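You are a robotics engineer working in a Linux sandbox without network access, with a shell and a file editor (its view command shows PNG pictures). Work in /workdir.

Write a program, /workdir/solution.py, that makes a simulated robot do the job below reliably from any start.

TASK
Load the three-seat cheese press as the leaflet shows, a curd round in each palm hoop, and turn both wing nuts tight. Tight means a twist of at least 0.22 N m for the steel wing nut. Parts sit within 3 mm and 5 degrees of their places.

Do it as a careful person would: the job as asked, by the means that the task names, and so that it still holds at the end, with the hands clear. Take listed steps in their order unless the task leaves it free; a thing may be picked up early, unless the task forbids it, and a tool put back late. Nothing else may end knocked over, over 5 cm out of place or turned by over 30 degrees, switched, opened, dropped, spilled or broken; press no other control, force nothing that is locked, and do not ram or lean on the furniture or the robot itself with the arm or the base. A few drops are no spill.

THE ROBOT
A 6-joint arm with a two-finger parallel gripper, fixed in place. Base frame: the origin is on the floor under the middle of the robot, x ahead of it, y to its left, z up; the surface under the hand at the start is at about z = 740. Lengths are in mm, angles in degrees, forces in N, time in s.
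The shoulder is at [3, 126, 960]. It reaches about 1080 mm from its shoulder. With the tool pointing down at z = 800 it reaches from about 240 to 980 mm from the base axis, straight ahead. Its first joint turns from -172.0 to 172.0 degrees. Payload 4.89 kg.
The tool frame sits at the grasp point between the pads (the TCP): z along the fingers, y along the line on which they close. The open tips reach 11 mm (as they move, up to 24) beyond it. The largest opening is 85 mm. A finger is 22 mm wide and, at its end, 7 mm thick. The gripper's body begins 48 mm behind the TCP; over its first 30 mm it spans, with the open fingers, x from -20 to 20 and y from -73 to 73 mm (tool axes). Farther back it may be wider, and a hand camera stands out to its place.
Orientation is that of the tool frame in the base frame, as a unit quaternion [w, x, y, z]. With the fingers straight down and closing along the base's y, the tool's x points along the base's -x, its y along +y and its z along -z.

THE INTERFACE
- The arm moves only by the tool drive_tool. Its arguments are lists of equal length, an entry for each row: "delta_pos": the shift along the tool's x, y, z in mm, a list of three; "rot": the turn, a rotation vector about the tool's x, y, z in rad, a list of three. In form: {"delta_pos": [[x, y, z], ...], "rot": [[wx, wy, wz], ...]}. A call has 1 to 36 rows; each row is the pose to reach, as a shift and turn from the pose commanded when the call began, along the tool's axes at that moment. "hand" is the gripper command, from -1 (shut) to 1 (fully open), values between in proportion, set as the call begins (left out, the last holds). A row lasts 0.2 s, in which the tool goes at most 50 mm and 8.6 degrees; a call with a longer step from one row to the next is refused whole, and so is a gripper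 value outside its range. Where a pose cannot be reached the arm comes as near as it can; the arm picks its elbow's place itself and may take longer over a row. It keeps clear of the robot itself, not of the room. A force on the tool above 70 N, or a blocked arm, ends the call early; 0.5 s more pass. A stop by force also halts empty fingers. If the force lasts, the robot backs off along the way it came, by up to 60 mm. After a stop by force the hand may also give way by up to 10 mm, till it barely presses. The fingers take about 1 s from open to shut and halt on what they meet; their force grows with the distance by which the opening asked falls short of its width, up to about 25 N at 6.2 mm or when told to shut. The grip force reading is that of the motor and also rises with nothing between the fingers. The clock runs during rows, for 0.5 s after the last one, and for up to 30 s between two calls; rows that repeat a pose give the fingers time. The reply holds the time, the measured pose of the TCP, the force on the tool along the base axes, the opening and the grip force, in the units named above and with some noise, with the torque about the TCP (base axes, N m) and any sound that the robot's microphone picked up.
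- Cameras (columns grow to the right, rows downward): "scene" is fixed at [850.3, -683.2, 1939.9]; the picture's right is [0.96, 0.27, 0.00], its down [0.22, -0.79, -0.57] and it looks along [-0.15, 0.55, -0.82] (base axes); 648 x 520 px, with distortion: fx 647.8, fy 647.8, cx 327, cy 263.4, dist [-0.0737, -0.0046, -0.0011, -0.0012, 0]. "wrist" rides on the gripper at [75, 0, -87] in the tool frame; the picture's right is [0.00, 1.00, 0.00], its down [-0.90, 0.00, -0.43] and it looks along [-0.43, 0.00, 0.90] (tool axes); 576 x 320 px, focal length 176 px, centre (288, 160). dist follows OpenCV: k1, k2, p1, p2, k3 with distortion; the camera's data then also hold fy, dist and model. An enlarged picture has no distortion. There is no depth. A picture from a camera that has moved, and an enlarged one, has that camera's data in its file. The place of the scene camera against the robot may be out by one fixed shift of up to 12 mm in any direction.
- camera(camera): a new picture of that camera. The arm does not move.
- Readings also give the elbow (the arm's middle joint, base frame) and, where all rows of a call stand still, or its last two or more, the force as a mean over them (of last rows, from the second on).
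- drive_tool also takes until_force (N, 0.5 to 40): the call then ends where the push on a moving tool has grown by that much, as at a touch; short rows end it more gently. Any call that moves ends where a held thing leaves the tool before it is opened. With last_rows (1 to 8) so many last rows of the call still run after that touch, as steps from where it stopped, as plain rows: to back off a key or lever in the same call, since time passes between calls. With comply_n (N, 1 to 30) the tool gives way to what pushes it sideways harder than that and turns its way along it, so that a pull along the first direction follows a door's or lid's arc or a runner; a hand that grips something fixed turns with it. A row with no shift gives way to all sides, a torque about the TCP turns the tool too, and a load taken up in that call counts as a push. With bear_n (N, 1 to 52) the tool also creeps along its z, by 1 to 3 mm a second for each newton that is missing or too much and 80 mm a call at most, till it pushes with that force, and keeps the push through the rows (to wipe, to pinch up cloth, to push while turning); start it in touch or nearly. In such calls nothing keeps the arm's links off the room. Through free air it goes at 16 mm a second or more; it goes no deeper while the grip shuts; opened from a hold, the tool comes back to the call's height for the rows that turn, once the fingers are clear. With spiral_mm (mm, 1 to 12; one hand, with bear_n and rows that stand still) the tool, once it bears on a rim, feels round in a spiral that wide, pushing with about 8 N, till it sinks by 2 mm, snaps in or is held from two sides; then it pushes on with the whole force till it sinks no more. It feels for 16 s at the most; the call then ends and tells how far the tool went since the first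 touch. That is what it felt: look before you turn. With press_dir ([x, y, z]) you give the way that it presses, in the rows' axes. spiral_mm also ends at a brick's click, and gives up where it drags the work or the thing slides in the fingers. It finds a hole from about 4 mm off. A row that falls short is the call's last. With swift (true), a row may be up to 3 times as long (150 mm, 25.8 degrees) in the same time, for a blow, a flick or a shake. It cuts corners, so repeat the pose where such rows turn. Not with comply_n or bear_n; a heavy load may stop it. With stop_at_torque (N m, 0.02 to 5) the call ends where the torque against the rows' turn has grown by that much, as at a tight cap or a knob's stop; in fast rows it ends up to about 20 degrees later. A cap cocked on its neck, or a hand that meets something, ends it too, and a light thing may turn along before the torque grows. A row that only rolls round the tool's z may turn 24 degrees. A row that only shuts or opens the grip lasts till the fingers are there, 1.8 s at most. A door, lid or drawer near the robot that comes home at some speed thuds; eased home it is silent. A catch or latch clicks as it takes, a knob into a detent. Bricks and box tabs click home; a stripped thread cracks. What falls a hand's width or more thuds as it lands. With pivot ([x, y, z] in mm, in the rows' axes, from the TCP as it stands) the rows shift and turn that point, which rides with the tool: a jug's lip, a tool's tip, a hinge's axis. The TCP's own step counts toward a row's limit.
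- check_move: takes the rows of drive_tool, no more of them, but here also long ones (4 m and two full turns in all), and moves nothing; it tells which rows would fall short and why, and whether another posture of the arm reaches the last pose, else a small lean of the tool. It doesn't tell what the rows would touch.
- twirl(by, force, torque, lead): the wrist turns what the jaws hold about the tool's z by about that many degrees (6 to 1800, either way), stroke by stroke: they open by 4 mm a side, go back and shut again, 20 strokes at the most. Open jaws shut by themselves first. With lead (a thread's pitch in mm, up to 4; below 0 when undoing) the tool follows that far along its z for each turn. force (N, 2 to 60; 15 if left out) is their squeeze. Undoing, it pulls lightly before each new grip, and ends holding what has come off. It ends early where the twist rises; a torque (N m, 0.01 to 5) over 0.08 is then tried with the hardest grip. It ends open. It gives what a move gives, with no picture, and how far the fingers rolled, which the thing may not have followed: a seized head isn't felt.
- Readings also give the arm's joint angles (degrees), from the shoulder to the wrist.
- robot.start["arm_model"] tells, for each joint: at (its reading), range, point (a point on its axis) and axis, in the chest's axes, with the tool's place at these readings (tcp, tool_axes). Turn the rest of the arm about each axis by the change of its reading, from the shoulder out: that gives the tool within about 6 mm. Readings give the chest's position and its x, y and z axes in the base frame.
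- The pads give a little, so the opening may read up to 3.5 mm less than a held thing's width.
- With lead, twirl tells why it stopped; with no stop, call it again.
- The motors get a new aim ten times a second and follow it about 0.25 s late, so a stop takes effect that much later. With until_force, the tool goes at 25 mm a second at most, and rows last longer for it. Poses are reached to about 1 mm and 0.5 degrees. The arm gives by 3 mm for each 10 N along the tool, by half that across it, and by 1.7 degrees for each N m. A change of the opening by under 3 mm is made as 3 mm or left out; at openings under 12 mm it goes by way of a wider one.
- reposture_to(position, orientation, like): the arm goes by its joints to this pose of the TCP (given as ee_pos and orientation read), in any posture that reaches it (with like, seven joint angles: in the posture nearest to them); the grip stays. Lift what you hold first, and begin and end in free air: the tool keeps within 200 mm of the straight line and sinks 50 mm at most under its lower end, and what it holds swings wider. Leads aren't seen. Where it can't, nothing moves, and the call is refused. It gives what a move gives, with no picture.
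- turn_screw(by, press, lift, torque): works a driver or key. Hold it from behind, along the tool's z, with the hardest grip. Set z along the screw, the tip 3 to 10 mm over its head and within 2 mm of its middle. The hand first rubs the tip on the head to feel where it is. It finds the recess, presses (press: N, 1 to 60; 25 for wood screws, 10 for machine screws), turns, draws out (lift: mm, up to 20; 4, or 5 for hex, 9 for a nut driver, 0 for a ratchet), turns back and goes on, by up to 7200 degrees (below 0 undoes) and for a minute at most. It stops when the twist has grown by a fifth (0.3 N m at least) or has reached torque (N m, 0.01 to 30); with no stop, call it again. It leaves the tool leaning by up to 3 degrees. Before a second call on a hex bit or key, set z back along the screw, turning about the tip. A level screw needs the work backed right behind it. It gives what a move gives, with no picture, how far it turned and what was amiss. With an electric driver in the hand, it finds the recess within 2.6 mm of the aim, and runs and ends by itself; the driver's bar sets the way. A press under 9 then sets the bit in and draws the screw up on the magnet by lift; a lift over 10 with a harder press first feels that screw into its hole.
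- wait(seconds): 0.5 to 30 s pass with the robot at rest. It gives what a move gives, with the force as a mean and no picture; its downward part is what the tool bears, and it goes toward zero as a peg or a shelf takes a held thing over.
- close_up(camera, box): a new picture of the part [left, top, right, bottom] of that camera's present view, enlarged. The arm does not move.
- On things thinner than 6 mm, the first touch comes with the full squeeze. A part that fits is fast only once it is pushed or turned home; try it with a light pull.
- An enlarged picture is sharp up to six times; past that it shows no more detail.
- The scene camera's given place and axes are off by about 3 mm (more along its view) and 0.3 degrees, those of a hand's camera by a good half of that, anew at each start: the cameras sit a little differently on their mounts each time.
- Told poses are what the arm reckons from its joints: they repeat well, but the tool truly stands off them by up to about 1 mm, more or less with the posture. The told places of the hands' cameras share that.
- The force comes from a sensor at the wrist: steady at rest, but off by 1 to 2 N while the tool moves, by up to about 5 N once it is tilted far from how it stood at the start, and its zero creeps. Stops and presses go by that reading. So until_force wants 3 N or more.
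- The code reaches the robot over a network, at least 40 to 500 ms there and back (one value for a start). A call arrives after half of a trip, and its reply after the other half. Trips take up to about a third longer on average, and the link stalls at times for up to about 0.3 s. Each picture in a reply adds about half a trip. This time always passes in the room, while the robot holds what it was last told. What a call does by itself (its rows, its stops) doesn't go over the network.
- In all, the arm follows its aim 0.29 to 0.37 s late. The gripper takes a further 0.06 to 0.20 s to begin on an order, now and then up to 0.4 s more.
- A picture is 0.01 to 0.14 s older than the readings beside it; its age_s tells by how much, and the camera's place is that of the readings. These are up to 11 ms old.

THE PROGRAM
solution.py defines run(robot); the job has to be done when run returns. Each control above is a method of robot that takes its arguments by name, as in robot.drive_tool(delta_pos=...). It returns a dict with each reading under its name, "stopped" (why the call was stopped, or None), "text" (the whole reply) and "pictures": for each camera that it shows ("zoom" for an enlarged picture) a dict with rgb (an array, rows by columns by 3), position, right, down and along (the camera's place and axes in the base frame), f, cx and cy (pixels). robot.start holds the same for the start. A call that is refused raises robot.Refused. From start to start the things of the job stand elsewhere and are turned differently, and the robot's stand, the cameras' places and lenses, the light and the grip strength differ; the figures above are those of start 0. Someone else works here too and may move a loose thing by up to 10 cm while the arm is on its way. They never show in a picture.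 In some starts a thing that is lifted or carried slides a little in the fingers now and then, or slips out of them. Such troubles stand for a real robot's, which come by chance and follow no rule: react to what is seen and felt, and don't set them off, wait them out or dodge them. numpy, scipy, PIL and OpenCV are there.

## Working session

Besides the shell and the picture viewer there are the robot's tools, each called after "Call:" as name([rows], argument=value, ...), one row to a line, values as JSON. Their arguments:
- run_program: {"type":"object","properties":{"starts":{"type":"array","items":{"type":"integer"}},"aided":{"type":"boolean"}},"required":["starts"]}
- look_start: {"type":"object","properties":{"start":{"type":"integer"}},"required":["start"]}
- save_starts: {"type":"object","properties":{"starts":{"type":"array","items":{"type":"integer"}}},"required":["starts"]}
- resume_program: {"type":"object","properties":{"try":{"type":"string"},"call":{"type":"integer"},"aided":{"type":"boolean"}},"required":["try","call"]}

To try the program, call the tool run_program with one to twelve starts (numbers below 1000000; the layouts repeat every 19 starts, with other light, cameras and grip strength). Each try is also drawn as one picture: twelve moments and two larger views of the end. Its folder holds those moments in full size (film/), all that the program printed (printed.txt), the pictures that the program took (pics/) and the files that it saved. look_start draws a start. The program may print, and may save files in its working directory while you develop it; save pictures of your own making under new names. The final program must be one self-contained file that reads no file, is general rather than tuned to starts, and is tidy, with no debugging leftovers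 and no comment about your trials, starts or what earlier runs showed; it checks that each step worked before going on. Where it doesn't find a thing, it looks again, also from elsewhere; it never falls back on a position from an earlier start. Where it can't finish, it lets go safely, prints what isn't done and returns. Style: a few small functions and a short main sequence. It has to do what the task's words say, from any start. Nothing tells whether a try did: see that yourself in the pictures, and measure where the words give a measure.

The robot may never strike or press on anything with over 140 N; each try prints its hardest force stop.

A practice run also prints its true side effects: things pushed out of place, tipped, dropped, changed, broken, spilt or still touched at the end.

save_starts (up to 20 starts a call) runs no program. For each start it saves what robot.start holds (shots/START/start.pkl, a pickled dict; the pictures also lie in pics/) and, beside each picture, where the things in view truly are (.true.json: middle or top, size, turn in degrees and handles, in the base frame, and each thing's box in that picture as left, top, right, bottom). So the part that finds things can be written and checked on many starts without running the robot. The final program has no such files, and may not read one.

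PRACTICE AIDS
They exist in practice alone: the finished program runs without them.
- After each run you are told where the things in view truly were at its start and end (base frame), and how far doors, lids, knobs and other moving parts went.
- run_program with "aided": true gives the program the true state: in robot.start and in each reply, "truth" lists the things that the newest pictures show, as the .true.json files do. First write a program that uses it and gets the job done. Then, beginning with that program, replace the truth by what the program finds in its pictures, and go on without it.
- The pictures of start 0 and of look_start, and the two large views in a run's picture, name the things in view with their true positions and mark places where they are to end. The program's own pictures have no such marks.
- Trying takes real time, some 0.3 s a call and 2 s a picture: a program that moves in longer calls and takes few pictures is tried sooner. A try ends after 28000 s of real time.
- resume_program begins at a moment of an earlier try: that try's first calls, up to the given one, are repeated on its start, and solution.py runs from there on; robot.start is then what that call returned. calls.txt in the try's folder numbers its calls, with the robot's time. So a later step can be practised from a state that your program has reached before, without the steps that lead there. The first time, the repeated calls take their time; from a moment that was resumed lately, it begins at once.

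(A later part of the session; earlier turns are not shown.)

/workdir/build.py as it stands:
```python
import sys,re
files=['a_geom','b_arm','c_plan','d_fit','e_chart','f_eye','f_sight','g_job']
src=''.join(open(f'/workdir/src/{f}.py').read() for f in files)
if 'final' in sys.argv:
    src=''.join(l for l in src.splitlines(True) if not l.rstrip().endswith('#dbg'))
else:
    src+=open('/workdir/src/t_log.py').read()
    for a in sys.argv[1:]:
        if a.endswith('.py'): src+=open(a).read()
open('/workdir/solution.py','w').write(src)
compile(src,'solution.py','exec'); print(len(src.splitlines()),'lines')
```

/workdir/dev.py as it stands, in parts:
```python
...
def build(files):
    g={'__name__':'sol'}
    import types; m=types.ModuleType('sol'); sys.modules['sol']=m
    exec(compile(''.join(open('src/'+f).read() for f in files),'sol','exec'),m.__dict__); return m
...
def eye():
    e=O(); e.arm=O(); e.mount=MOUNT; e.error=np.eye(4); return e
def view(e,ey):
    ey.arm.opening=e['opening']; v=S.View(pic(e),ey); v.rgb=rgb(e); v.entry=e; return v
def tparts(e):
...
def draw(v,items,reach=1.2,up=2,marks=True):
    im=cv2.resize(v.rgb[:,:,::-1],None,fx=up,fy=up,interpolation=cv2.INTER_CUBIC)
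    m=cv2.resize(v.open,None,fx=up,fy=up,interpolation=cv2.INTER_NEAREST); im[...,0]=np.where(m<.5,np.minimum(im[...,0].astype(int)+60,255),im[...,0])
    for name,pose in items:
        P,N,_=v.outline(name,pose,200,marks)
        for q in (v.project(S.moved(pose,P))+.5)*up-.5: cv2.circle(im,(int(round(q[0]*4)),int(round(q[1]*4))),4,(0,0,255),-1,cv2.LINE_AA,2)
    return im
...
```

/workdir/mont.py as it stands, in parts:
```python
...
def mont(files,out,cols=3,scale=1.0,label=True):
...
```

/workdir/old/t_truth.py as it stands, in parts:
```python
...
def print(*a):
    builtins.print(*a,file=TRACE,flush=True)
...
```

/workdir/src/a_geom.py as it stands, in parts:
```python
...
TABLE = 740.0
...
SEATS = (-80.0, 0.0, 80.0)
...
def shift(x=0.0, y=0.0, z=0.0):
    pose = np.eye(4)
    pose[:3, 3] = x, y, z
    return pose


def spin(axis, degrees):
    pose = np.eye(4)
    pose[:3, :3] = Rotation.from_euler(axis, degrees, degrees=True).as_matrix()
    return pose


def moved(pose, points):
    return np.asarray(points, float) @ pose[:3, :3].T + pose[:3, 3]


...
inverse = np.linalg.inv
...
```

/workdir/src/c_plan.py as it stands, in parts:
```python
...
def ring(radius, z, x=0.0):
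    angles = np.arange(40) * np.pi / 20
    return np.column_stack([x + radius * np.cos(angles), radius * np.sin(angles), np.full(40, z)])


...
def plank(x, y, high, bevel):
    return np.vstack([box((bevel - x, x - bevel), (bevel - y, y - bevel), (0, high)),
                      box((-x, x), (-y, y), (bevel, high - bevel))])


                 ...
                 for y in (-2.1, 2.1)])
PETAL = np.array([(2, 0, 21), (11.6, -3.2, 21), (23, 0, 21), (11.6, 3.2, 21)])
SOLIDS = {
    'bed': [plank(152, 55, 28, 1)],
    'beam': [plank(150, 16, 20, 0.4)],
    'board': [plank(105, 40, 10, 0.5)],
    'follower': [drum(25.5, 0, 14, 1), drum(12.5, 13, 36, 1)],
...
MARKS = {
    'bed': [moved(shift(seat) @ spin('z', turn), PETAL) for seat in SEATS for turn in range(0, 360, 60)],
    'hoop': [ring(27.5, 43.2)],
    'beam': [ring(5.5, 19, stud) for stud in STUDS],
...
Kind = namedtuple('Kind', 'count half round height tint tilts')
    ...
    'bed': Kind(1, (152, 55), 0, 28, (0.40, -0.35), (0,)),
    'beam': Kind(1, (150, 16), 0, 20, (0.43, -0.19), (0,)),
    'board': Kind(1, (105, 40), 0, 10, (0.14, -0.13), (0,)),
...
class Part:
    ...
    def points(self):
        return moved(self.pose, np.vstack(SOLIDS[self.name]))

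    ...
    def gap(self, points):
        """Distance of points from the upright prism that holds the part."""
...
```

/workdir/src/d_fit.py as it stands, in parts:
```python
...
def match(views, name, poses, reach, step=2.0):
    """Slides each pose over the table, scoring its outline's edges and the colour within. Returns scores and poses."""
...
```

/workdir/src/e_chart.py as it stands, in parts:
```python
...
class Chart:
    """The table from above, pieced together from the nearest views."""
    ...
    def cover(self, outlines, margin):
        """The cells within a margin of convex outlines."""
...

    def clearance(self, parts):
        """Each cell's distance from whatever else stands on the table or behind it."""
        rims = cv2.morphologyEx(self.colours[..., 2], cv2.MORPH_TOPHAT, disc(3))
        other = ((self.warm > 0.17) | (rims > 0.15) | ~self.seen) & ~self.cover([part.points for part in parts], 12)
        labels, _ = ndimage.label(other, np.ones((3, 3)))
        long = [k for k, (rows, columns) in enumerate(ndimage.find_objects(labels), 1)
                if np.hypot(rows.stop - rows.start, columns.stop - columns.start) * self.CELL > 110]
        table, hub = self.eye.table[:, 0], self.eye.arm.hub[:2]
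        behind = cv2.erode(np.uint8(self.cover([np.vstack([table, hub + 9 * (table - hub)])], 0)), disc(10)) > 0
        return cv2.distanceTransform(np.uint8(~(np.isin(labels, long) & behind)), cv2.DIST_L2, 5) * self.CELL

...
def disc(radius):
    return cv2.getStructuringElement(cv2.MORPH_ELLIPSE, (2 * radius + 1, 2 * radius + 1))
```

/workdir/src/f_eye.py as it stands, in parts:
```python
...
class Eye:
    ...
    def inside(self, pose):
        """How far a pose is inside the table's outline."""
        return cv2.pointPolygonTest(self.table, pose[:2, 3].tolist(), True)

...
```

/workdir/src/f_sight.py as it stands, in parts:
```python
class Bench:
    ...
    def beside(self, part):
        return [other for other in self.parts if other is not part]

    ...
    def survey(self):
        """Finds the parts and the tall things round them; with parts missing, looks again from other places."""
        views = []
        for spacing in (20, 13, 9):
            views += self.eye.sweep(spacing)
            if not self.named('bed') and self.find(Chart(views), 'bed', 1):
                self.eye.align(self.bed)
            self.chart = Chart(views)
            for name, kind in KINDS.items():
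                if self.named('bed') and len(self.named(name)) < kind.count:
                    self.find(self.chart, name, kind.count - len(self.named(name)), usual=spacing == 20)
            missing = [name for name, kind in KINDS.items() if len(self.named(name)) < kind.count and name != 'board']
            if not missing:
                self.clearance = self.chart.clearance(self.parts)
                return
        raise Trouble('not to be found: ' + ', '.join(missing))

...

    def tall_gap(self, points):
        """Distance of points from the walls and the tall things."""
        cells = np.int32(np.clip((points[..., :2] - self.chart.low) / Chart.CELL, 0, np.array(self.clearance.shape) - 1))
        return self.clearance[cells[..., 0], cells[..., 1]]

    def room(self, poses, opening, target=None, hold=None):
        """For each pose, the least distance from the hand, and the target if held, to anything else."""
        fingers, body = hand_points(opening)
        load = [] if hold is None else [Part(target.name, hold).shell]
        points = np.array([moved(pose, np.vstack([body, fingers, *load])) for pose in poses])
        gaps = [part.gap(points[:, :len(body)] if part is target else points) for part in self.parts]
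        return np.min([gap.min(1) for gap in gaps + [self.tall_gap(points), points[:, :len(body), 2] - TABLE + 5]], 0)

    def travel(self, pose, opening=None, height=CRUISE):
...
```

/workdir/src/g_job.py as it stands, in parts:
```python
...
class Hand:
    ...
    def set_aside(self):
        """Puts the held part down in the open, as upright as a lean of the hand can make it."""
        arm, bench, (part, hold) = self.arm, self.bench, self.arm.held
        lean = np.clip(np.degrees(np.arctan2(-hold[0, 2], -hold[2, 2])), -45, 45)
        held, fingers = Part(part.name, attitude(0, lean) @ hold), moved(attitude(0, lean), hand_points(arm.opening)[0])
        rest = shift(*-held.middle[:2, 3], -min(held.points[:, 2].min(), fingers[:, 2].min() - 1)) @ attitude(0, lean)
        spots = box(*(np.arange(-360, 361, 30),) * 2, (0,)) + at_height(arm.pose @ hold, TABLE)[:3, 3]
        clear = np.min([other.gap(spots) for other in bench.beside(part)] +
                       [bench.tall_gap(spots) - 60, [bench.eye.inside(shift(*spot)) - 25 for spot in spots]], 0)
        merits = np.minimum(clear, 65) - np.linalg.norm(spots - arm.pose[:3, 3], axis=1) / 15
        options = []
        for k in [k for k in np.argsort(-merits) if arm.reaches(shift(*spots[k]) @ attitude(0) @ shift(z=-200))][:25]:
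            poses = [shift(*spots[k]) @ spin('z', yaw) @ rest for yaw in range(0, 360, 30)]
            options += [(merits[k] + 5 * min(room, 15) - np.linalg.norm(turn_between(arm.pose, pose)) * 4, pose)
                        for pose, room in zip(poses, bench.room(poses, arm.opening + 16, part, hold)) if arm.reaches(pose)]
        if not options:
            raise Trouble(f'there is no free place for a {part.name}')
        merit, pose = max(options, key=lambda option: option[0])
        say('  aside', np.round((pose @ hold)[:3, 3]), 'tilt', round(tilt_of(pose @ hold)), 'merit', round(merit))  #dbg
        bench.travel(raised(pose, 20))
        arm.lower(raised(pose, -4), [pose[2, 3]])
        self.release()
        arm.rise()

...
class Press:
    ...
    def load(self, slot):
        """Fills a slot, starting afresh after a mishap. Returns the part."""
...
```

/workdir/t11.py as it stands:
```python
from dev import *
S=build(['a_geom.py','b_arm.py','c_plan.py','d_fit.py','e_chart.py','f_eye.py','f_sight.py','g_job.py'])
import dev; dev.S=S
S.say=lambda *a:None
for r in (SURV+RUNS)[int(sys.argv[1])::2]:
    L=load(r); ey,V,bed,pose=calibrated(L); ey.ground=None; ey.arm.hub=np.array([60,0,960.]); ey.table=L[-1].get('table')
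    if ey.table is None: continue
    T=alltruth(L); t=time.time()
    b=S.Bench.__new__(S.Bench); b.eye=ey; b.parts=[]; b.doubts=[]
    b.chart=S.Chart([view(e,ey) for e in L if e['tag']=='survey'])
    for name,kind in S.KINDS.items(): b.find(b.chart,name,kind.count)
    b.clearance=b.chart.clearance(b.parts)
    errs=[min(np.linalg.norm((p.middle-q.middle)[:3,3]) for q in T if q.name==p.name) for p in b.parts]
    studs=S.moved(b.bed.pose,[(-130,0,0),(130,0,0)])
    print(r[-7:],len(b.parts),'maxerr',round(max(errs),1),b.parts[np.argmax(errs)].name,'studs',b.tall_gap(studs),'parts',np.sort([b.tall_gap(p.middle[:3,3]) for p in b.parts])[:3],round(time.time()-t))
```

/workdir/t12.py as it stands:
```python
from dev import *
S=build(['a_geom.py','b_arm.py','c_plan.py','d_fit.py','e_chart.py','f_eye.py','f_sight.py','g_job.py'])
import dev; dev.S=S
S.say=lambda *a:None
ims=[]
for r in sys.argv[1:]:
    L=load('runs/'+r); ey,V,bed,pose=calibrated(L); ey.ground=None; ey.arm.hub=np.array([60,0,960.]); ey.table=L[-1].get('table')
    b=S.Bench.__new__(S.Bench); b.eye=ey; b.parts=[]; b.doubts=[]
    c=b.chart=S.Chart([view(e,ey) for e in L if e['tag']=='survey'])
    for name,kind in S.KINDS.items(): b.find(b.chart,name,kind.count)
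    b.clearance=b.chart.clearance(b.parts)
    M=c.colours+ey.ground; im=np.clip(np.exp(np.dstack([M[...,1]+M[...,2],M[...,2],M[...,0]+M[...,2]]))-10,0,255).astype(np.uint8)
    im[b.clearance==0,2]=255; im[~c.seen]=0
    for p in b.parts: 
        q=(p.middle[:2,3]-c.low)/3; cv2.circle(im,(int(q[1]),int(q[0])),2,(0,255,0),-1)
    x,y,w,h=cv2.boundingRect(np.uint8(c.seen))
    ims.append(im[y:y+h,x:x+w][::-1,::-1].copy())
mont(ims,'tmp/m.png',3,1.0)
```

View /workdir/tmp/m.png

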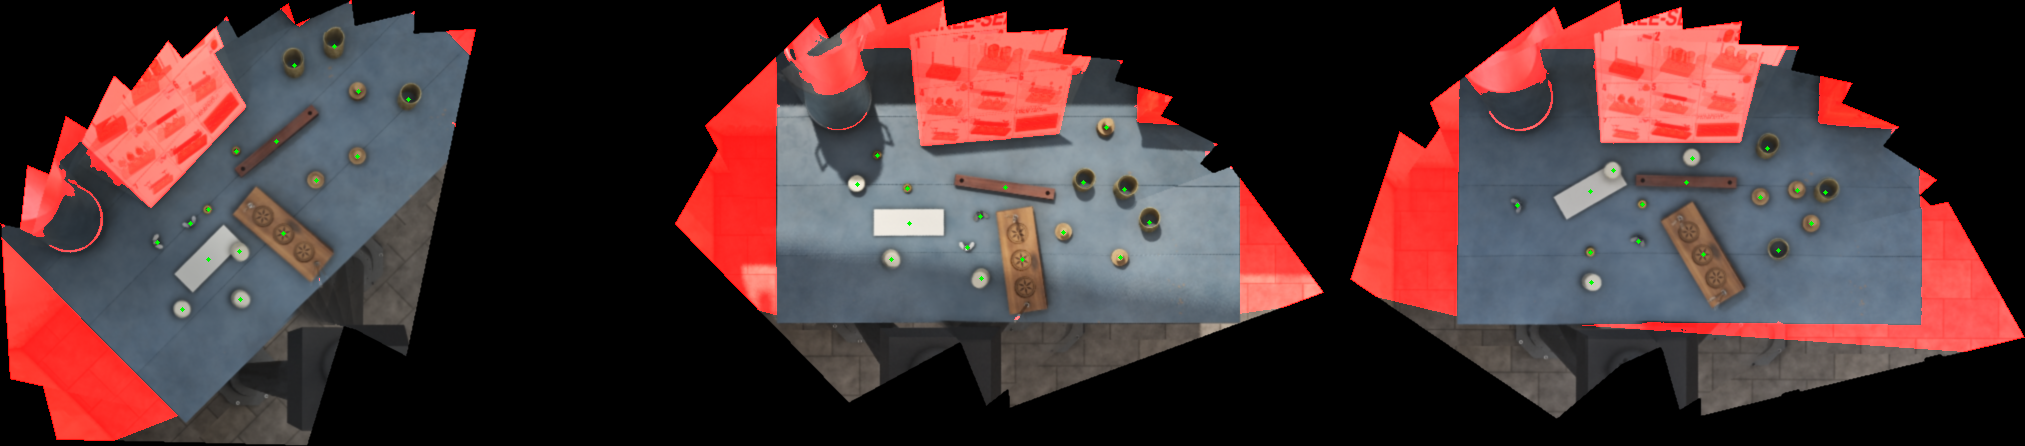

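```bash
cd /workdir; python - <<'EOF'
def sub(path, old, new):
    s=open(path).read(); assert s.count(old)==1, (path, old, s.count(old)); open(path,'w').write(s.replace(old,new))
sub('src/e_chart.py', """        behind = cv2.erode(np.uint8(self.cover([np.vstack([table, hub + 9 * (table - hub)])], 0)), disc(10)) > 0
""", """        behind = self.cover([hub + np.vstack([1.6 * (table - hub), 12 * (table - hub)])], 0)
""")
EOF
(python t11.py 0 > tmp/o0.txt 2>&1 &) ; python t11.py 1; sleep 5; cat tmp/o0.txt; python t12.py 016_start10 016_start24 016_start6 016_start8 016_start12 016_start43; python build.py
```

```text
_start8 16 maxerr 2.2 collar studs [246. 225.] parts [48.   63.   98.34] 8
start10 16 maxerr 3.8 curd studs [466.2 210. ] parts [ 69.59  90.59 108.54] 8
start13 16 maxerr 10.0 curd studs [474.   211.18] parts [ 59.95  95.95 103.09] 9
start18 16 maxerr 2.8 hoop studs [360.   277.13] parts [ 57.    57.   108.45] 9
start24 16 maxerr 2.2 curd studs [498. 237.] parts [ 94.73 111.46 137.27] 9
start51 16 maxerr 1.2 curd studs [474.59 212.36] parts [ 61.18  96.59 101.86] 9
_start6 16 maxerr 2.4 collar studs [ 96. 225.] parts [48.   81.   82.09] 9
_start9 16 maxerr 2.1 curd studs [490.3 231.9] parts [ 63.    71.91 109.65] 9
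start12 16 maxerr 2.2 hoop studs [338.97 316.16] parts [ 86.33 130.2  138.54] 9
start17 16 maxerr 1.9 hoop studs [274.77 217.18] parts [ 97.18 128.22 128.86] 9
start19 16 maxerr 2.8 hoop studs [455.99 208.77] parts [42.54 67.2  91.13] 10
start43 16 maxerr 2.1 curd studs [495. 234.] parts [ 93.54 110.88 131.86] 8
1236 lines
```

View /workdir/tmp/m.png

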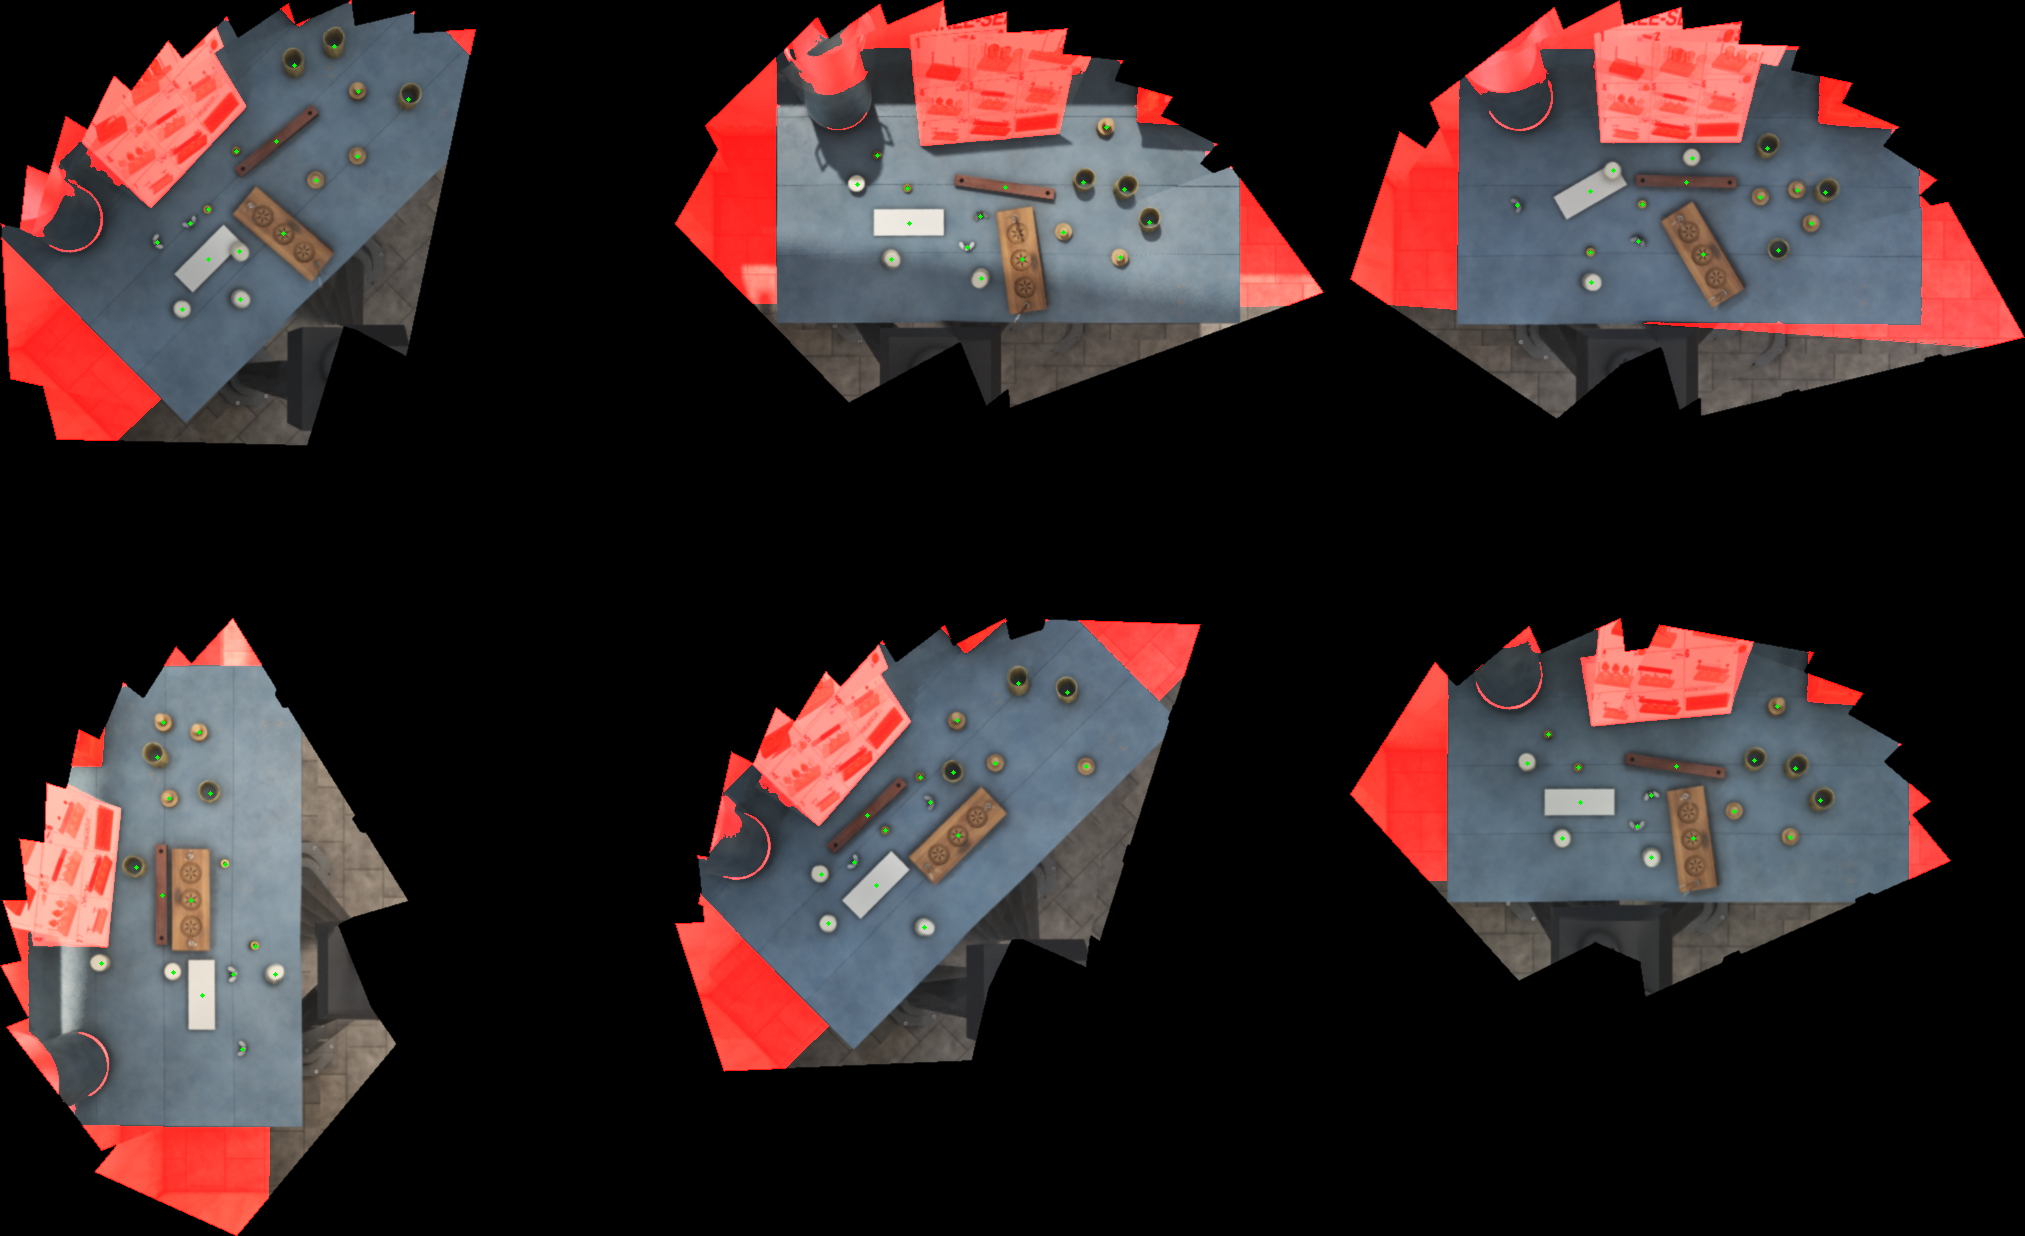

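```bash
cd /workdir; python - <<'EOF'
def sub(path, old, new):
    s=open(path).read(); assert s.count(old)==1, (path, old, s.count(old)); open(path,'w').write(s.replace(old,new))
sub('src/e_chart.py', '''    def clearance(self, parts):
        """Each cell's distance from whatever else stands on the table or behind it."""
''', '''    def mark_bounds(self, parts):
        """Notes each cell's distance from the end of the bare table, and from what stands on it or behind it."""
''')
sub('src/e_chart.py', """        behind = self.cover([hub + np.vstack([1.6 * (table - hub), 12 * (table - hub)])], 0)
        return cv2.distanceTransform(np.uint8(~(np.isin(labels, long) & behind)), cv2.DIST_L2, 5) * self.CELL
""", """        other = np.isin(labels, long)
        behind = self.cover([hub + np.vstack([1.6 * (table - hub), 12 * (table - hub)])], 0)
        behind &= np.linalg.norm(self.cells[..., :2] - hub, axis=2) > 420
        self.bare, self.clear = (cv2.distanceTransform(np.uint8(~mask), cv2.DIST_L2, 5) * self.CELL
                                 for mask in (other | ~self.cover([table], 0), other & behind))

    def read(self, layer, points):
        cells = np.int32(np.clip((points[..., :2] - self.low) / self.CELL, 0, np.array(layer.shape) - 1))
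        return layer[cells[..., 0], cells[..., 1]]
""")
sub('src/f_sight.py', "self.clearance = self.chart.clearance(self.parts)", "self.chart.mark_bounds(self.parts)")
sub('src/f_sight.py', '''    def tall_gap(self, points):
        """Distance of points from the walls and the tall things."""
        cells = np.int32(np.clip((points[..., :2] - self.chart.low) / Chart.CELL, 0, np.array(self.clearance.shape) - 1))
        return self.clearance[cells[..., 0], cells[..., 1]]

''', '')
sub('src/f_sight.py', """        return np.min([gap.min(1) for gap in gaps + [self.tall_gap(points), points[:, :len(body), 2] - TABLE + 5]], 0)
""", """        gaps += [self.chart.read(self.chart.clear, points), points[:, :len(body), 2] - TABLE + 5]
        return np.min([gap.min(1) for gap in gaps], 0)
""")
sub('src/g_job.py', """        clear = np.min([other.gap(spots) for other in bench.beside(part)] +
                       [bench.tall_gap(spots) - 60, [bench.eye.inside(shift(*spot)) - 25 for spot in spots]], 0)
""", """        clear = np.min([other.gap(spots) for other in bench.beside(part)] + [bench.chart.read(bench.chart.bare, spots) - 45], 0)
""")
EOF
python build.py
```

```text
1238 lines
```

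Call:
run_program(starts=[0,7], aided=true)

```text
start 0: the program ran to its end; ended at 1737 s after 673 calls; force stops 0; side effects: none; picture: runs/017_start0/film.png
truly, at the start (base frame, mm): three-seat press bed middle [564.0, 65.0, 805.0], turned -155.0 degrees; plaited palm hoop middle [720.0, 293.0, 762.0], turned 138.0 degrees; fresh curd round middle [264.0, 280.0, 755.0], turned 142.0 degrees; beech follower middle [912.0, -205.0, 758.0], turned 68.0 degrees; plaited palm hoop middle [853.0, 167.0, 762.0], turned -34.0 degrees; fresh curd round middle [535.0, 536.0, 755.0], turned -145.0 degrees; beech follower middle [827.0, -118.0, 758.0], turned 99.0 degrees; plaited palm hoop middle [775.0, 50.0, 762.0], turned 120.0 degrees; fresh curd round middle [405.0, 143.0, 755.0], turned 108.0 degrees; beech follower middle [972.0, -44.0, 758.0], turned -36.0 degrees; dark press beam middle [669.0, 253.0, 750.0], turned -45.0 degrees; brass collar middle [541.0, 286.0, 746.0], turned -31.0 degrees; brass collar middle [517.0, 220.0, 746.0], turned 95.0 degrees; steel wing nut middle [209.0, 465.0, 747.0], turned 142.0 degrees; steel wing nut middle [498.0, 417.0, 747.0], turned -166.0 degrees; white draining board middle [378.0, 378.0, 745.0], turned -45.0 degrees
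truly, at the end (base frame, mm): three-seat press bed middle [565.0, 62.0, 805.0], turned -154.0 degrees; plaited palm hoop middle [565.0, 61.0, 783.0], turned -68.0 degrees; fresh curd round middle [563.0, 62.0, 776.0], turned -57.0 degrees; beech follower middle [594.0, -58.0, 758.0], turned 93.0 degrees; plaited palm hoop middle [636.0, 97.0, 783.0], turned 64.0 degrees; fresh curd round middle [636.0, 98.0, 776.0], turned -96.0 degrees; beech follower middle [495.0, 27.0, 809.0], turned 157.0 degrees; plaited palm hoop middle [494.0, 27.0, 783.0], turned 146.0 degrees; beech follower middle [972.0, -44.0, 758.0], turned -36.0 degrees; dark press beam middle [669.0, 253.0, 750.0], turned -45.0 degrees; brass collar middle [541.0, 286.0, 746.0], turned -31.0 degrees; brass collar middle [517.0, 220.0, 746.0], turned 95.0 degrees; steel wing nut middle [209.0, 465.0, 747.0], turned 142.0 degrees; steel wing nut middle [498.0, 417.0, 747.0], turned -166.0 degrees
Trying again: the bed does not stay in its place
Trying again: the bed does not stay in its place
Trying again: the bed does not stay in its place
Trying again: the bed does not stay in its place
Trying again: the bed does not stay in its place
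Trying again: the bed does not stay in its place
Trying again: the bed does not stay in its place
Trying again: the bed does not stay in its place
Trying again: the bed does not stay in its place
Trying again: the bed does not stay in its place
Trying again: the bed does not stay in its place
Trying again: the bed does not stay in its place
Trying again: the bed does not stay in its place
Trying again: the bed does not stay in its place
Trying again: the bed does not stay in its place
Trying again: the bed does not stay in its place
Trying again: stopped in row 5: the held thing left the tool; the commanded pose is now the measured one
Trying again: the bed does not stay in its place
Trying again: the bed does not stay in its place
Trying again: the bed does not stay in its place
Trying again: the bed does not stay in its place
Trying again: the bed does not stay in its place
Not done: a follower is not in its place

start 7: the program ran to its end; ended at 685 s after 266 calls; force stops 0; side effects: none; picture: runs/017_start7/film.png
truly, at the start (base frame, mm): three-seat press bed middle [514.0, -328.0, 805.0], turned -89.0 degrees; plaited palm hoop middle [325.0, -369.0, 762.0], turned 128.0 degrees; fresh curd round middle [493.0, -30.0, 765.0], turned -149.0 degrees; beech follower middle [361.0, -699.0, 758.0], turned 66.0 degrees; plaited palm hoop middle [636.0, -592.0, 762.0], turned 151.0 degrees; fresh curd round middle [691.0, -95.0, 755.0], turned -6.0 degrees; beech follower middle [565.0, -832.0, 758.0], turned -178.0 degrees; plaited palm hoop middle [532.0, -604.0, 762.0], turned 146.0 degrees; fresh curd round middle [293.0, -42.0, 755.0], turned -94.0 degrees; beech follower middle [583.0, -746.0, 758.0], turned -137.0 degrees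; dark press beam middle [660.0, -363.0, 750.0], turned -82.0 degrees; brass collar middle [407.0, -340.0, 746.0], turned 80.0 degrees; brass collar middle [360.0, -94.0, 746.0], turned 161.0 degrees; steel wing nut middle [357.0, -28.0, 747.0], turned -82.0 degrees; steel wing nut middle [608.0, -16.0, 747.0], turned 135.0 degrees; press leaflet middle [829.0, -370.0, 873.0], turned -91.0 degrees
truly, at the end (base frame, mm): three-seat press bed middle [514.0, -328.0, 805.0], turned -89.0 degrees; plaited palm hoop middle [515.0, -409.0, 783.0], turned 114.0 degrees; fresh curd round middle [393.0, -419.0, 755.0], turned -45.0 degrees; beech follower middle [361.0, -699.0, 758.0], turned 66.0 degrees; plaited palm hoop middle [512.0, -248.0, 783.0], turned 122.0 degrees; fresh curd round middle [691.0, -95.0, 755.0], turned -6.0 degrees; beech follower middle [565.0, -832.0, 758.0], turned -178.0 degrees; plaited palm hoop middle [513.0, -329.0, 783.0], turned 118.0 degrees; fresh curd round middle [293.0, -42.0, 755.0], turned -94.0 degrees; beech follower middle [583.0, -746.0, 758.0], turned -137.0 degrees; dark press beam middle [660.0, -363.0, 750.0], turned -82.0 degrees; brass collar middle [407.0, -340.0, 746.0], turned 80.0 degrees; brass collar middle [360.0, -94.0, 746.0], turned 161.0 degrees; steel wing nut middle [357.0, -28.0, 747.0], turned -82.0 degrees; steel wing nut middle [608.0, -16.0, 747.0], turned 135.0 degrees; white draining board middle [493.0, -45.0, 745.0], turned -101.0 degrees
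Trying again: the bed does not stay in its place
Trying again: the bed does not stay in its place
Trying again: the bed does not stay in its place
Trying again: the bed does not stay in its place
Trying again: the bed does not stay in its place
Trying again: the bed does not stay in its place
Trying again: the bed does not stay in its place
Trying again: the bed does not stay in its place
Not done: a curd is not in its place
```

```bash
cd /workdir; grep -v "^    " runs/017_start7/trace.txt | head -70 | cut -c1-200
```

```text
  found bed 0.81 [ 511.9 -327.3  740. ] 0
  found beam 0.8 [ 660.1 -362.8  740. ] 0
  found board 0.88 [493.  -44.6 740. ] 0
  found follower 0.76 [ 582.9 -746.1  740. ] 0
  found follower 0.75 [ 564.6 -832.1  740. ] 0
  found follower 0.74 [ 361. -699.  740.] 0
  found hoop 0.74 [ 324.8 -367.4  740. ] 0
  found hoop 0.74 [ 532.5 -605.1  740. ] 0
  found hoop 0.69 [ 635.1 -593.8  740. ] 0
  found curd 0.85 [691.1 -95.  740. ] 0
  found curd 0.84 [293.8 -41.1 740. ] 0
  found curd 0.5 [493. -29. 750.] 0
  found collar 0.78 [ 406.7 -339.5  740. ] 0
  found collar 0.73 [360.8 -93.3 740. ] 0
  found nut 0.62 [599.4 -23.9 750.2] 103
  found nut 0.48 [369.  -24.  750.2] 103
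  grasp hoop [ 325. -367.  782.] merit 8.6 room 28 slant 0 roll 11 opening 75
  travel cost 0 level 0 reach 900
  look hoop 0.66 [ 325.  -369.2  740. ] tilt 0 moved 1.9 ERR [-0.  -0.2  0. ] ttilt 0
  grasp hoop [ 325. -369.  782.] merit 9.9 room 29 slant 0 roll -4 opening 75
  travel cost 0 level 0 reach 900
  travel cost 0 level 0 reach 900
  bed 0.38 [-2.1  0.6] 0.01 ERR [-1.1 -2.4  0. ] ttilt 0
  held hoop 0.61 [-0.3 -0.1  0.7] 1.0 ERR [-0.1 -0.3 -0.4] ttilt 0
  placed hoop high -0.5
  bed 0.8 [ 1.8 -0.6] 0.02 ERR [-0.5 -0.5  0. ] ttilt 0
  seated hoop 0.66 [-0.7 -0.2] 0.0 free [-0.7  0.1 -1.8] 2.1 ERR [-0.7  0.3  0. ] ttilt 0
  grasp hoop [ 533. -605.  782.] merit 9.2 room 20 slant 0 roll 2 opening 75
  travel cost 0 level 0 reach 900
  look hoop 0.67 [ 531.8 -604.7  740. ] tilt 0 moved 0.9 ERR [-0.2 -0.7  0. ] ttilt 0
  grasp hoop [ 532. -605.  782.] merit 10.0 room 20 slant 0 roll 2 opening 75
  travel cost 0 level 0 reach 900
  travel cost 8 level 1 reach 900
  bed 0.36 [-3.5 -0. ] -0.15 ERR [-0.4 -4.1  0. ] ttilt 0
  held hoop 0.61 [ 0.6 -0.7  0. ] 1.2 ERR [-0.5  0.3  0.2] ttilt 0
  placed hoop high -0.2
  bed 0.59 [-0.9  0.1] 0.08 ERR [-0.4 -5.   0. ] ttilt 0
  seated hoop 0.56 [-0.1  2.2] -0.0 free [-0.2  4.3 -1. ] 1.9 ERR [ 0.5 -1.8  0. ] ttilt 0
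  grasp hoop [ 635. -594.  782.] merit 8.9 room 16 slant 0 roll -5 opening 75
  travel cost 0 level 0 reach 900
  look hoop 0.66 [ 635.7 -593.1  740. ] tilt 0 moved 1.0 ERR [-0.3 -1.1  0. ] ttilt 0
  grasp hoop [ 636. -593.  782.] merit 10.0 room 16 slant 0 roll -5 opening 75
  travel cost 0 level 0 reach 900
  travel cost 25 level 3 reach 680
  bed 0.47 [ 5.  -0.6] 0.11 ERR [0.1 0.  0. ] ttilt 0
  held hoop 0.62 [ 1.3 -0.4  0.2] 1.3 ERR [ 0.3  0.2 -0.3] ttilt 0
  placed hoop high -0.6
  bed 0.82 [-0.4  0.8] -0.1 ERR [-0.8 -0.4  0. ] ttilt 0
  seated hoop 0.66 [0.2 0.2] -0.0 free [ 0.2  0.3 -1.9] 1.9 ERR [ 0.1 -0.2  0. ] ttilt 0
  grasp curd [493. -29. 789.] merit 8.9 room 22 slant 0 roll -8 opening 66
  travel cost 0 level 0 reach 900
  look curd 0.74 [492.6 -29.8 750. ] tilt 0 moved 0.9 ERR [-0.4  0.2 -0. ] ttilt 0
  grasp curd [493. -30. 789.] merit 9.9 room 22 slant 0 roll -8 opening 66
  travel cost 0 level 0 reach 900
  travel cost 24 level 3 reach 900
  bed 0.28 [ 1.2 -0.5] -0.3 ERR [-0.3  0.8  0. ] ttilt 0
  travel cost 16 level 2 reach 900
  bed 0.8 [0.2 0.3] 0.03 ERR [-1.  -0.2  0. ] ttilt 0
  travel cost 16 level 2 reach 900
  bed 0.3 [ 0.3 -0.6] -0.27 ERR [-0.4  0.2  0. ] ttilt 0
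  travel cost 16 level 2 reach 900
  bed 0.81 [ 0.1 -0.5] -0.05 ERR [-0.5 -0.1  0. ] ttilt 0
  travel cost 16 level 2 reach 900
  bed 0.29 [ 0.4 -0.2] -0.1 ERR [-0.3  0.3  0. ] ttilt 0
  travel cost 16 level 2 reach 900
  bed 0.81 [0.1 0.1] -0.02 ERR [-0.6  0.   0. ] ttilt 0
  MISHAP the bed does not stay in its place
  aside [ 394. -418.  740.] tilt 0 merit 119
  travel cost 16 level 2 reach 900
  grasp curd [ 394. -418.  779.] merit 9.5 room 22 slant 0 roll -9 opening 66
```

```bash
cd /workdir; cat > show.py <<'EOF'
import sys; from ds import *; from mont import mont
L=load('runs/'+sys.argv[1]); ims=[]
for a in sys.argv[2:]:
    e=L[int(a)]; im=rgb(e)[:,:,::-1].copy(); cv2.putText(im,f"{a} {e['tag']}",(4,16),0,0.6,(0,255,255),2); ims.append(im)
mont(ims,'tmp/m.png',3 if len(ims)<10 else 4,1.0 if len(ims)<7 else 0.75)
EOF
grep "pic .* over bed" -A1 runs/017_start7/trace.txt | grep -v "^--" | paste - - | head -16 | cut -c1-150
```

```text
    pic 11 over bed	  bed 0.38 [-2.1  0.6] 0.01 ERR [-1.1 -2.4  0. ] ttilt 0
    pic 13 over bed	  bed 0.8 [ 1.8 -0.6] 0.02 ERR [-0.5 -0.5  0. ] ttilt 0
    pic 16 over bed	  bed 0.36 [-3.5 -0. ] -0.15 ERR [-0.4 -4.1  0. ] ttilt 0
    pic 18 over bed	  bed 0.59 [-0.9  0.1] 0.08 ERR [-0.4 -5.   0. ] ttilt 0
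    pic 21 over bed	  bed 0.47 [ 5.  -0.6] 0.11 ERR [0.1 0.  0. ] ttilt 0
    pic 23 over bed	  bed 0.82 [-0.4  0.8] -0.1 ERR [-0.8 -0.4  0. ] ttilt 0
    pic 26 over bed	  bed 0.28 [ 1.2 -0.5] -0.3 ERR [-0.3  0.8  0. ] ttilt 0
    pic 27 over bed	  bed 0.8 [0.2 0.3] 0.03 ERR [-1.  -0.2  0. ] ttilt 0
    pic 28 over bed	  bed 0.3 [ 0.3 -0.6] -0.27 ERR [-0.4  0.2  0. ] ttilt 0
    pic 29 over bed	  bed 0.81 [ 0.1 -0.5] -0.05 ERR [-0.5 -0.1  0. ] ttilt 0
    pic 30 over bed	  bed 0.29 [ 0.4 -0.2] -0.1 ERR [-0.3  0.3  0. ] ttilt 0
    pic 31 over bed	  bed 0.81 [0.1 0.1] -0.02 ERR [-0.6  0.   0. ] ttilt 0
    pic 33 over bed	  bed 0.29 [ 0.4 -0.4] -0.16 ERR [-0.2  0.5  0. ] ttilt 0
    pic 34 over bed	  bed 0.81 [-0.3  0.3] 0.02 ERR [-0.9 -0.3  0. ] ttilt 0
    pic 35 over bed	  bed 0.23 [ 0.3 -0.3] 0.26 ERR [-0.6  0.   0. ] ttilt 0
    pic 36 over bed	  bed 0.81 [-0.1 -0.1] -0.02 ERR [-0.8 -0.4  0. ] ttilt 0
```

```bash
cd /workdir; python show.py 017_start7 11 16 18 21 26 28
```

```text
(no output)
```

View /workdir/tmp/m.png

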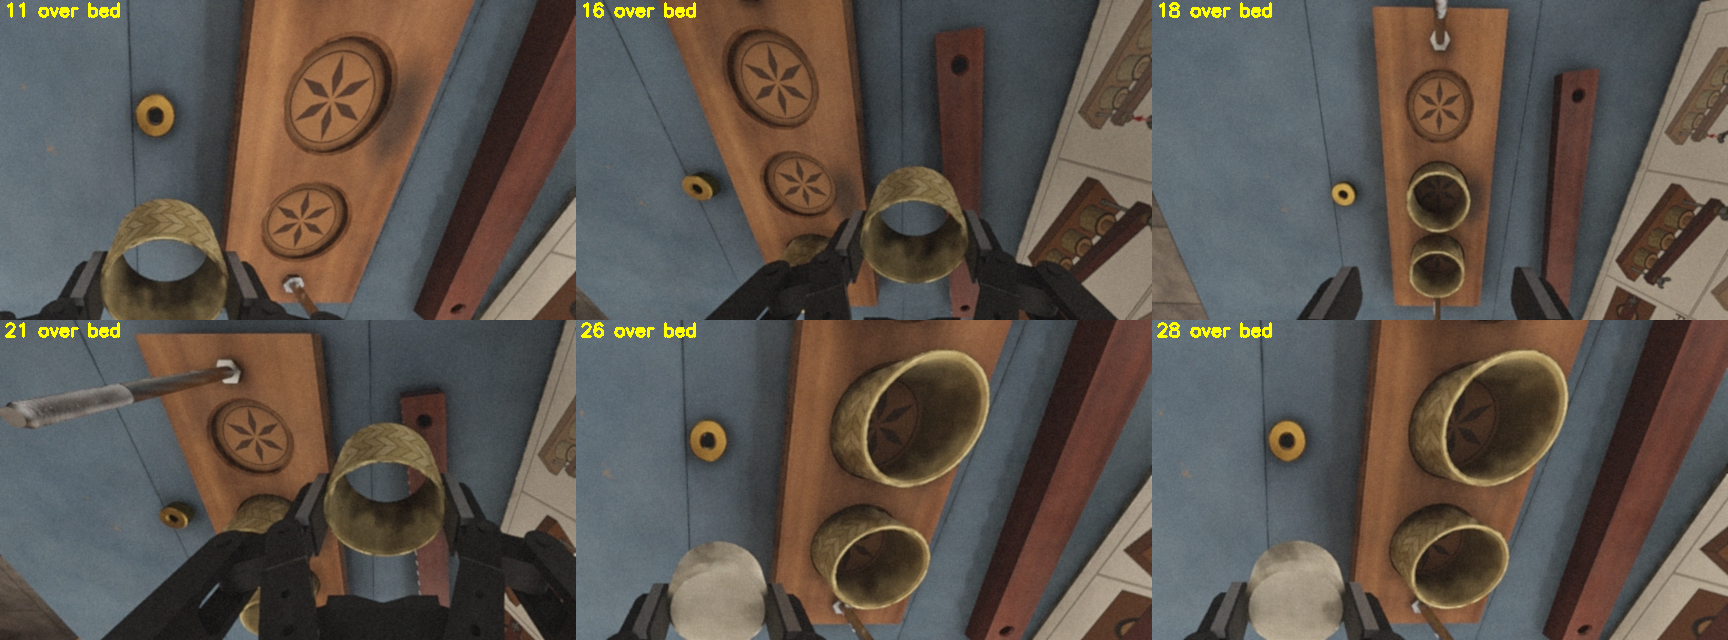

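```bash
cd /workdir; python - <<'EOF'
def sub(path, old, new):
    s=open(path).read(); assert s.count(old)==1, (path, old, s.count(old)); open(path,'w').write(s.replace(old,new))
sub('src/c_plan.py', """    'beam': [plank(150, 16, 20, 0.4)],
""", """    'seat': [ring(32.5, 28)],
    'beam': [plank(150, 16, 20, 0.4)],
""")
sub('src/c_plan.py', """    'bed': [moved(shift(seat) @ spin('z', turn), PETAL) for seat in SEATS for turn in range(0, 360, 60)],
""", """    'bed': [moved(shift(seat), petal) for seat in SEATS for petal in PETALS],
    'seat': PETALS,
""")
sub('src/c_plan.py', """PETAL = np.array([(2, 0, 21), (11.6, -3.2, 21), (23, 0, 21), (11.6, 3.2, 21)])
""", """PETALS = [moved(spin('z', turn), [(2, 0, 21), (11.6, -3.2, 21), (23, 0, 21), (11.6, 3.2, 21)]) for turn in range(0, 360, 60)]
""")
sub('src/c_plan.py', """    'beam': Kind(1,""", """    'seat': Kind(0, (0, 0), 32.5, 28, (0.40, -0.35), (0,)),
    'beam': Kind(1,""")
EOF
cat > dev2.py <<'EOF'
from dev import *
import dev
S=dev.S=build(['a_geom.py','b_arm.py','c_plan.py','d_fit.py','e_chart.py','f_eye.py','f_sight.py','g_job.py'])
S.say=lambda *a:None
def ready2(r):
    L=load(r); ey=eye(); ey.error=L[-1]['error']; ey.ground=None; ey.arm.hub=np.array([60,0,960.]); ey.table=L[-1]['table']
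    n=[i for i,e in enumerate(L) if e['tag']=='calib'][0]
    chart=S.Chart([view(e,ey) for e in L[:n]])
    return L,ey,chart
EOF
cat > t13.py <<'EOF'
from dev2 import *
rng=np.random.default_rng(0); ims=[]
for r in ('runs/017_start0','runs/017_start7'):
    L,ey,chart=ready2(r); seen=set()
    for i,e in enumerate(L):
        if e['tag']!='over bed' or e['pose'][2,3]>900: continue
        T=tparts(e); bed=[p for p in T if p.name=='bed']
        if not bed: continue
        bed=bed[0]; v=view(e,ey); along=round((S.inverse(bed.pose)@e['pose'])[0,3]/80)*80
        key=(along,round(e['opening']/8))
        if key in seen: continue
        seen.add(key)
        name='seat' if e['opening']>54 else 'hoop'
        pose=bed.pose@S.shift(along,0,0 if name=='seat' else 21)
        sc=S.match([v],name,[pose],2.4,1.2)[0][0]
        wrong=[S.match([v],name,[S.spin('z',a)@S.shift(d)@S.spin('z',-a)@pose],2.4,1.2)[0][0] for a,d in zip(rng.uniform(0,360,60),rng.uniform(10,100,60))]
        print(r[-7:],i,name,round(sc,2),np.percentile(wrong,[50,90,100]))
        ims.append(draw(v,[(name,pose)],up=1))
mont(ims[:6],'tmp/m.png',3,1)
EOF
python t13.py
```

```text
_start0 12 seat 0.57 [0.03 0.07 0.13]
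_start0 18 seat 0.54 [0.04 0.1  0.16]
_start0 75 seat 0.53 [0.04 0.1  0.15]
_start0 94 hoop 0.67 [0.02 0.09 0.15]
_start0 99 hoop 0.68 [0.01 0.13 0.4 ]
_start0 125 hoop 0.68 [0.02 0.12 0.28]
_start0 144 hoop 0.65 [0.02 0.12 0.29]
_start0 149 hoop 0.63 [0.03 0.14 0.32]
_start7 11 seat 0.49 [0.04 0.09 0.13]
_start7 16 seat 0.54 [0.05 0.12 0.17]
_start7 21 seat 0.6 [0.05 0.11 0.15]
_start7 26 hoop 0.69 [0.03 0.09 0.16]
```

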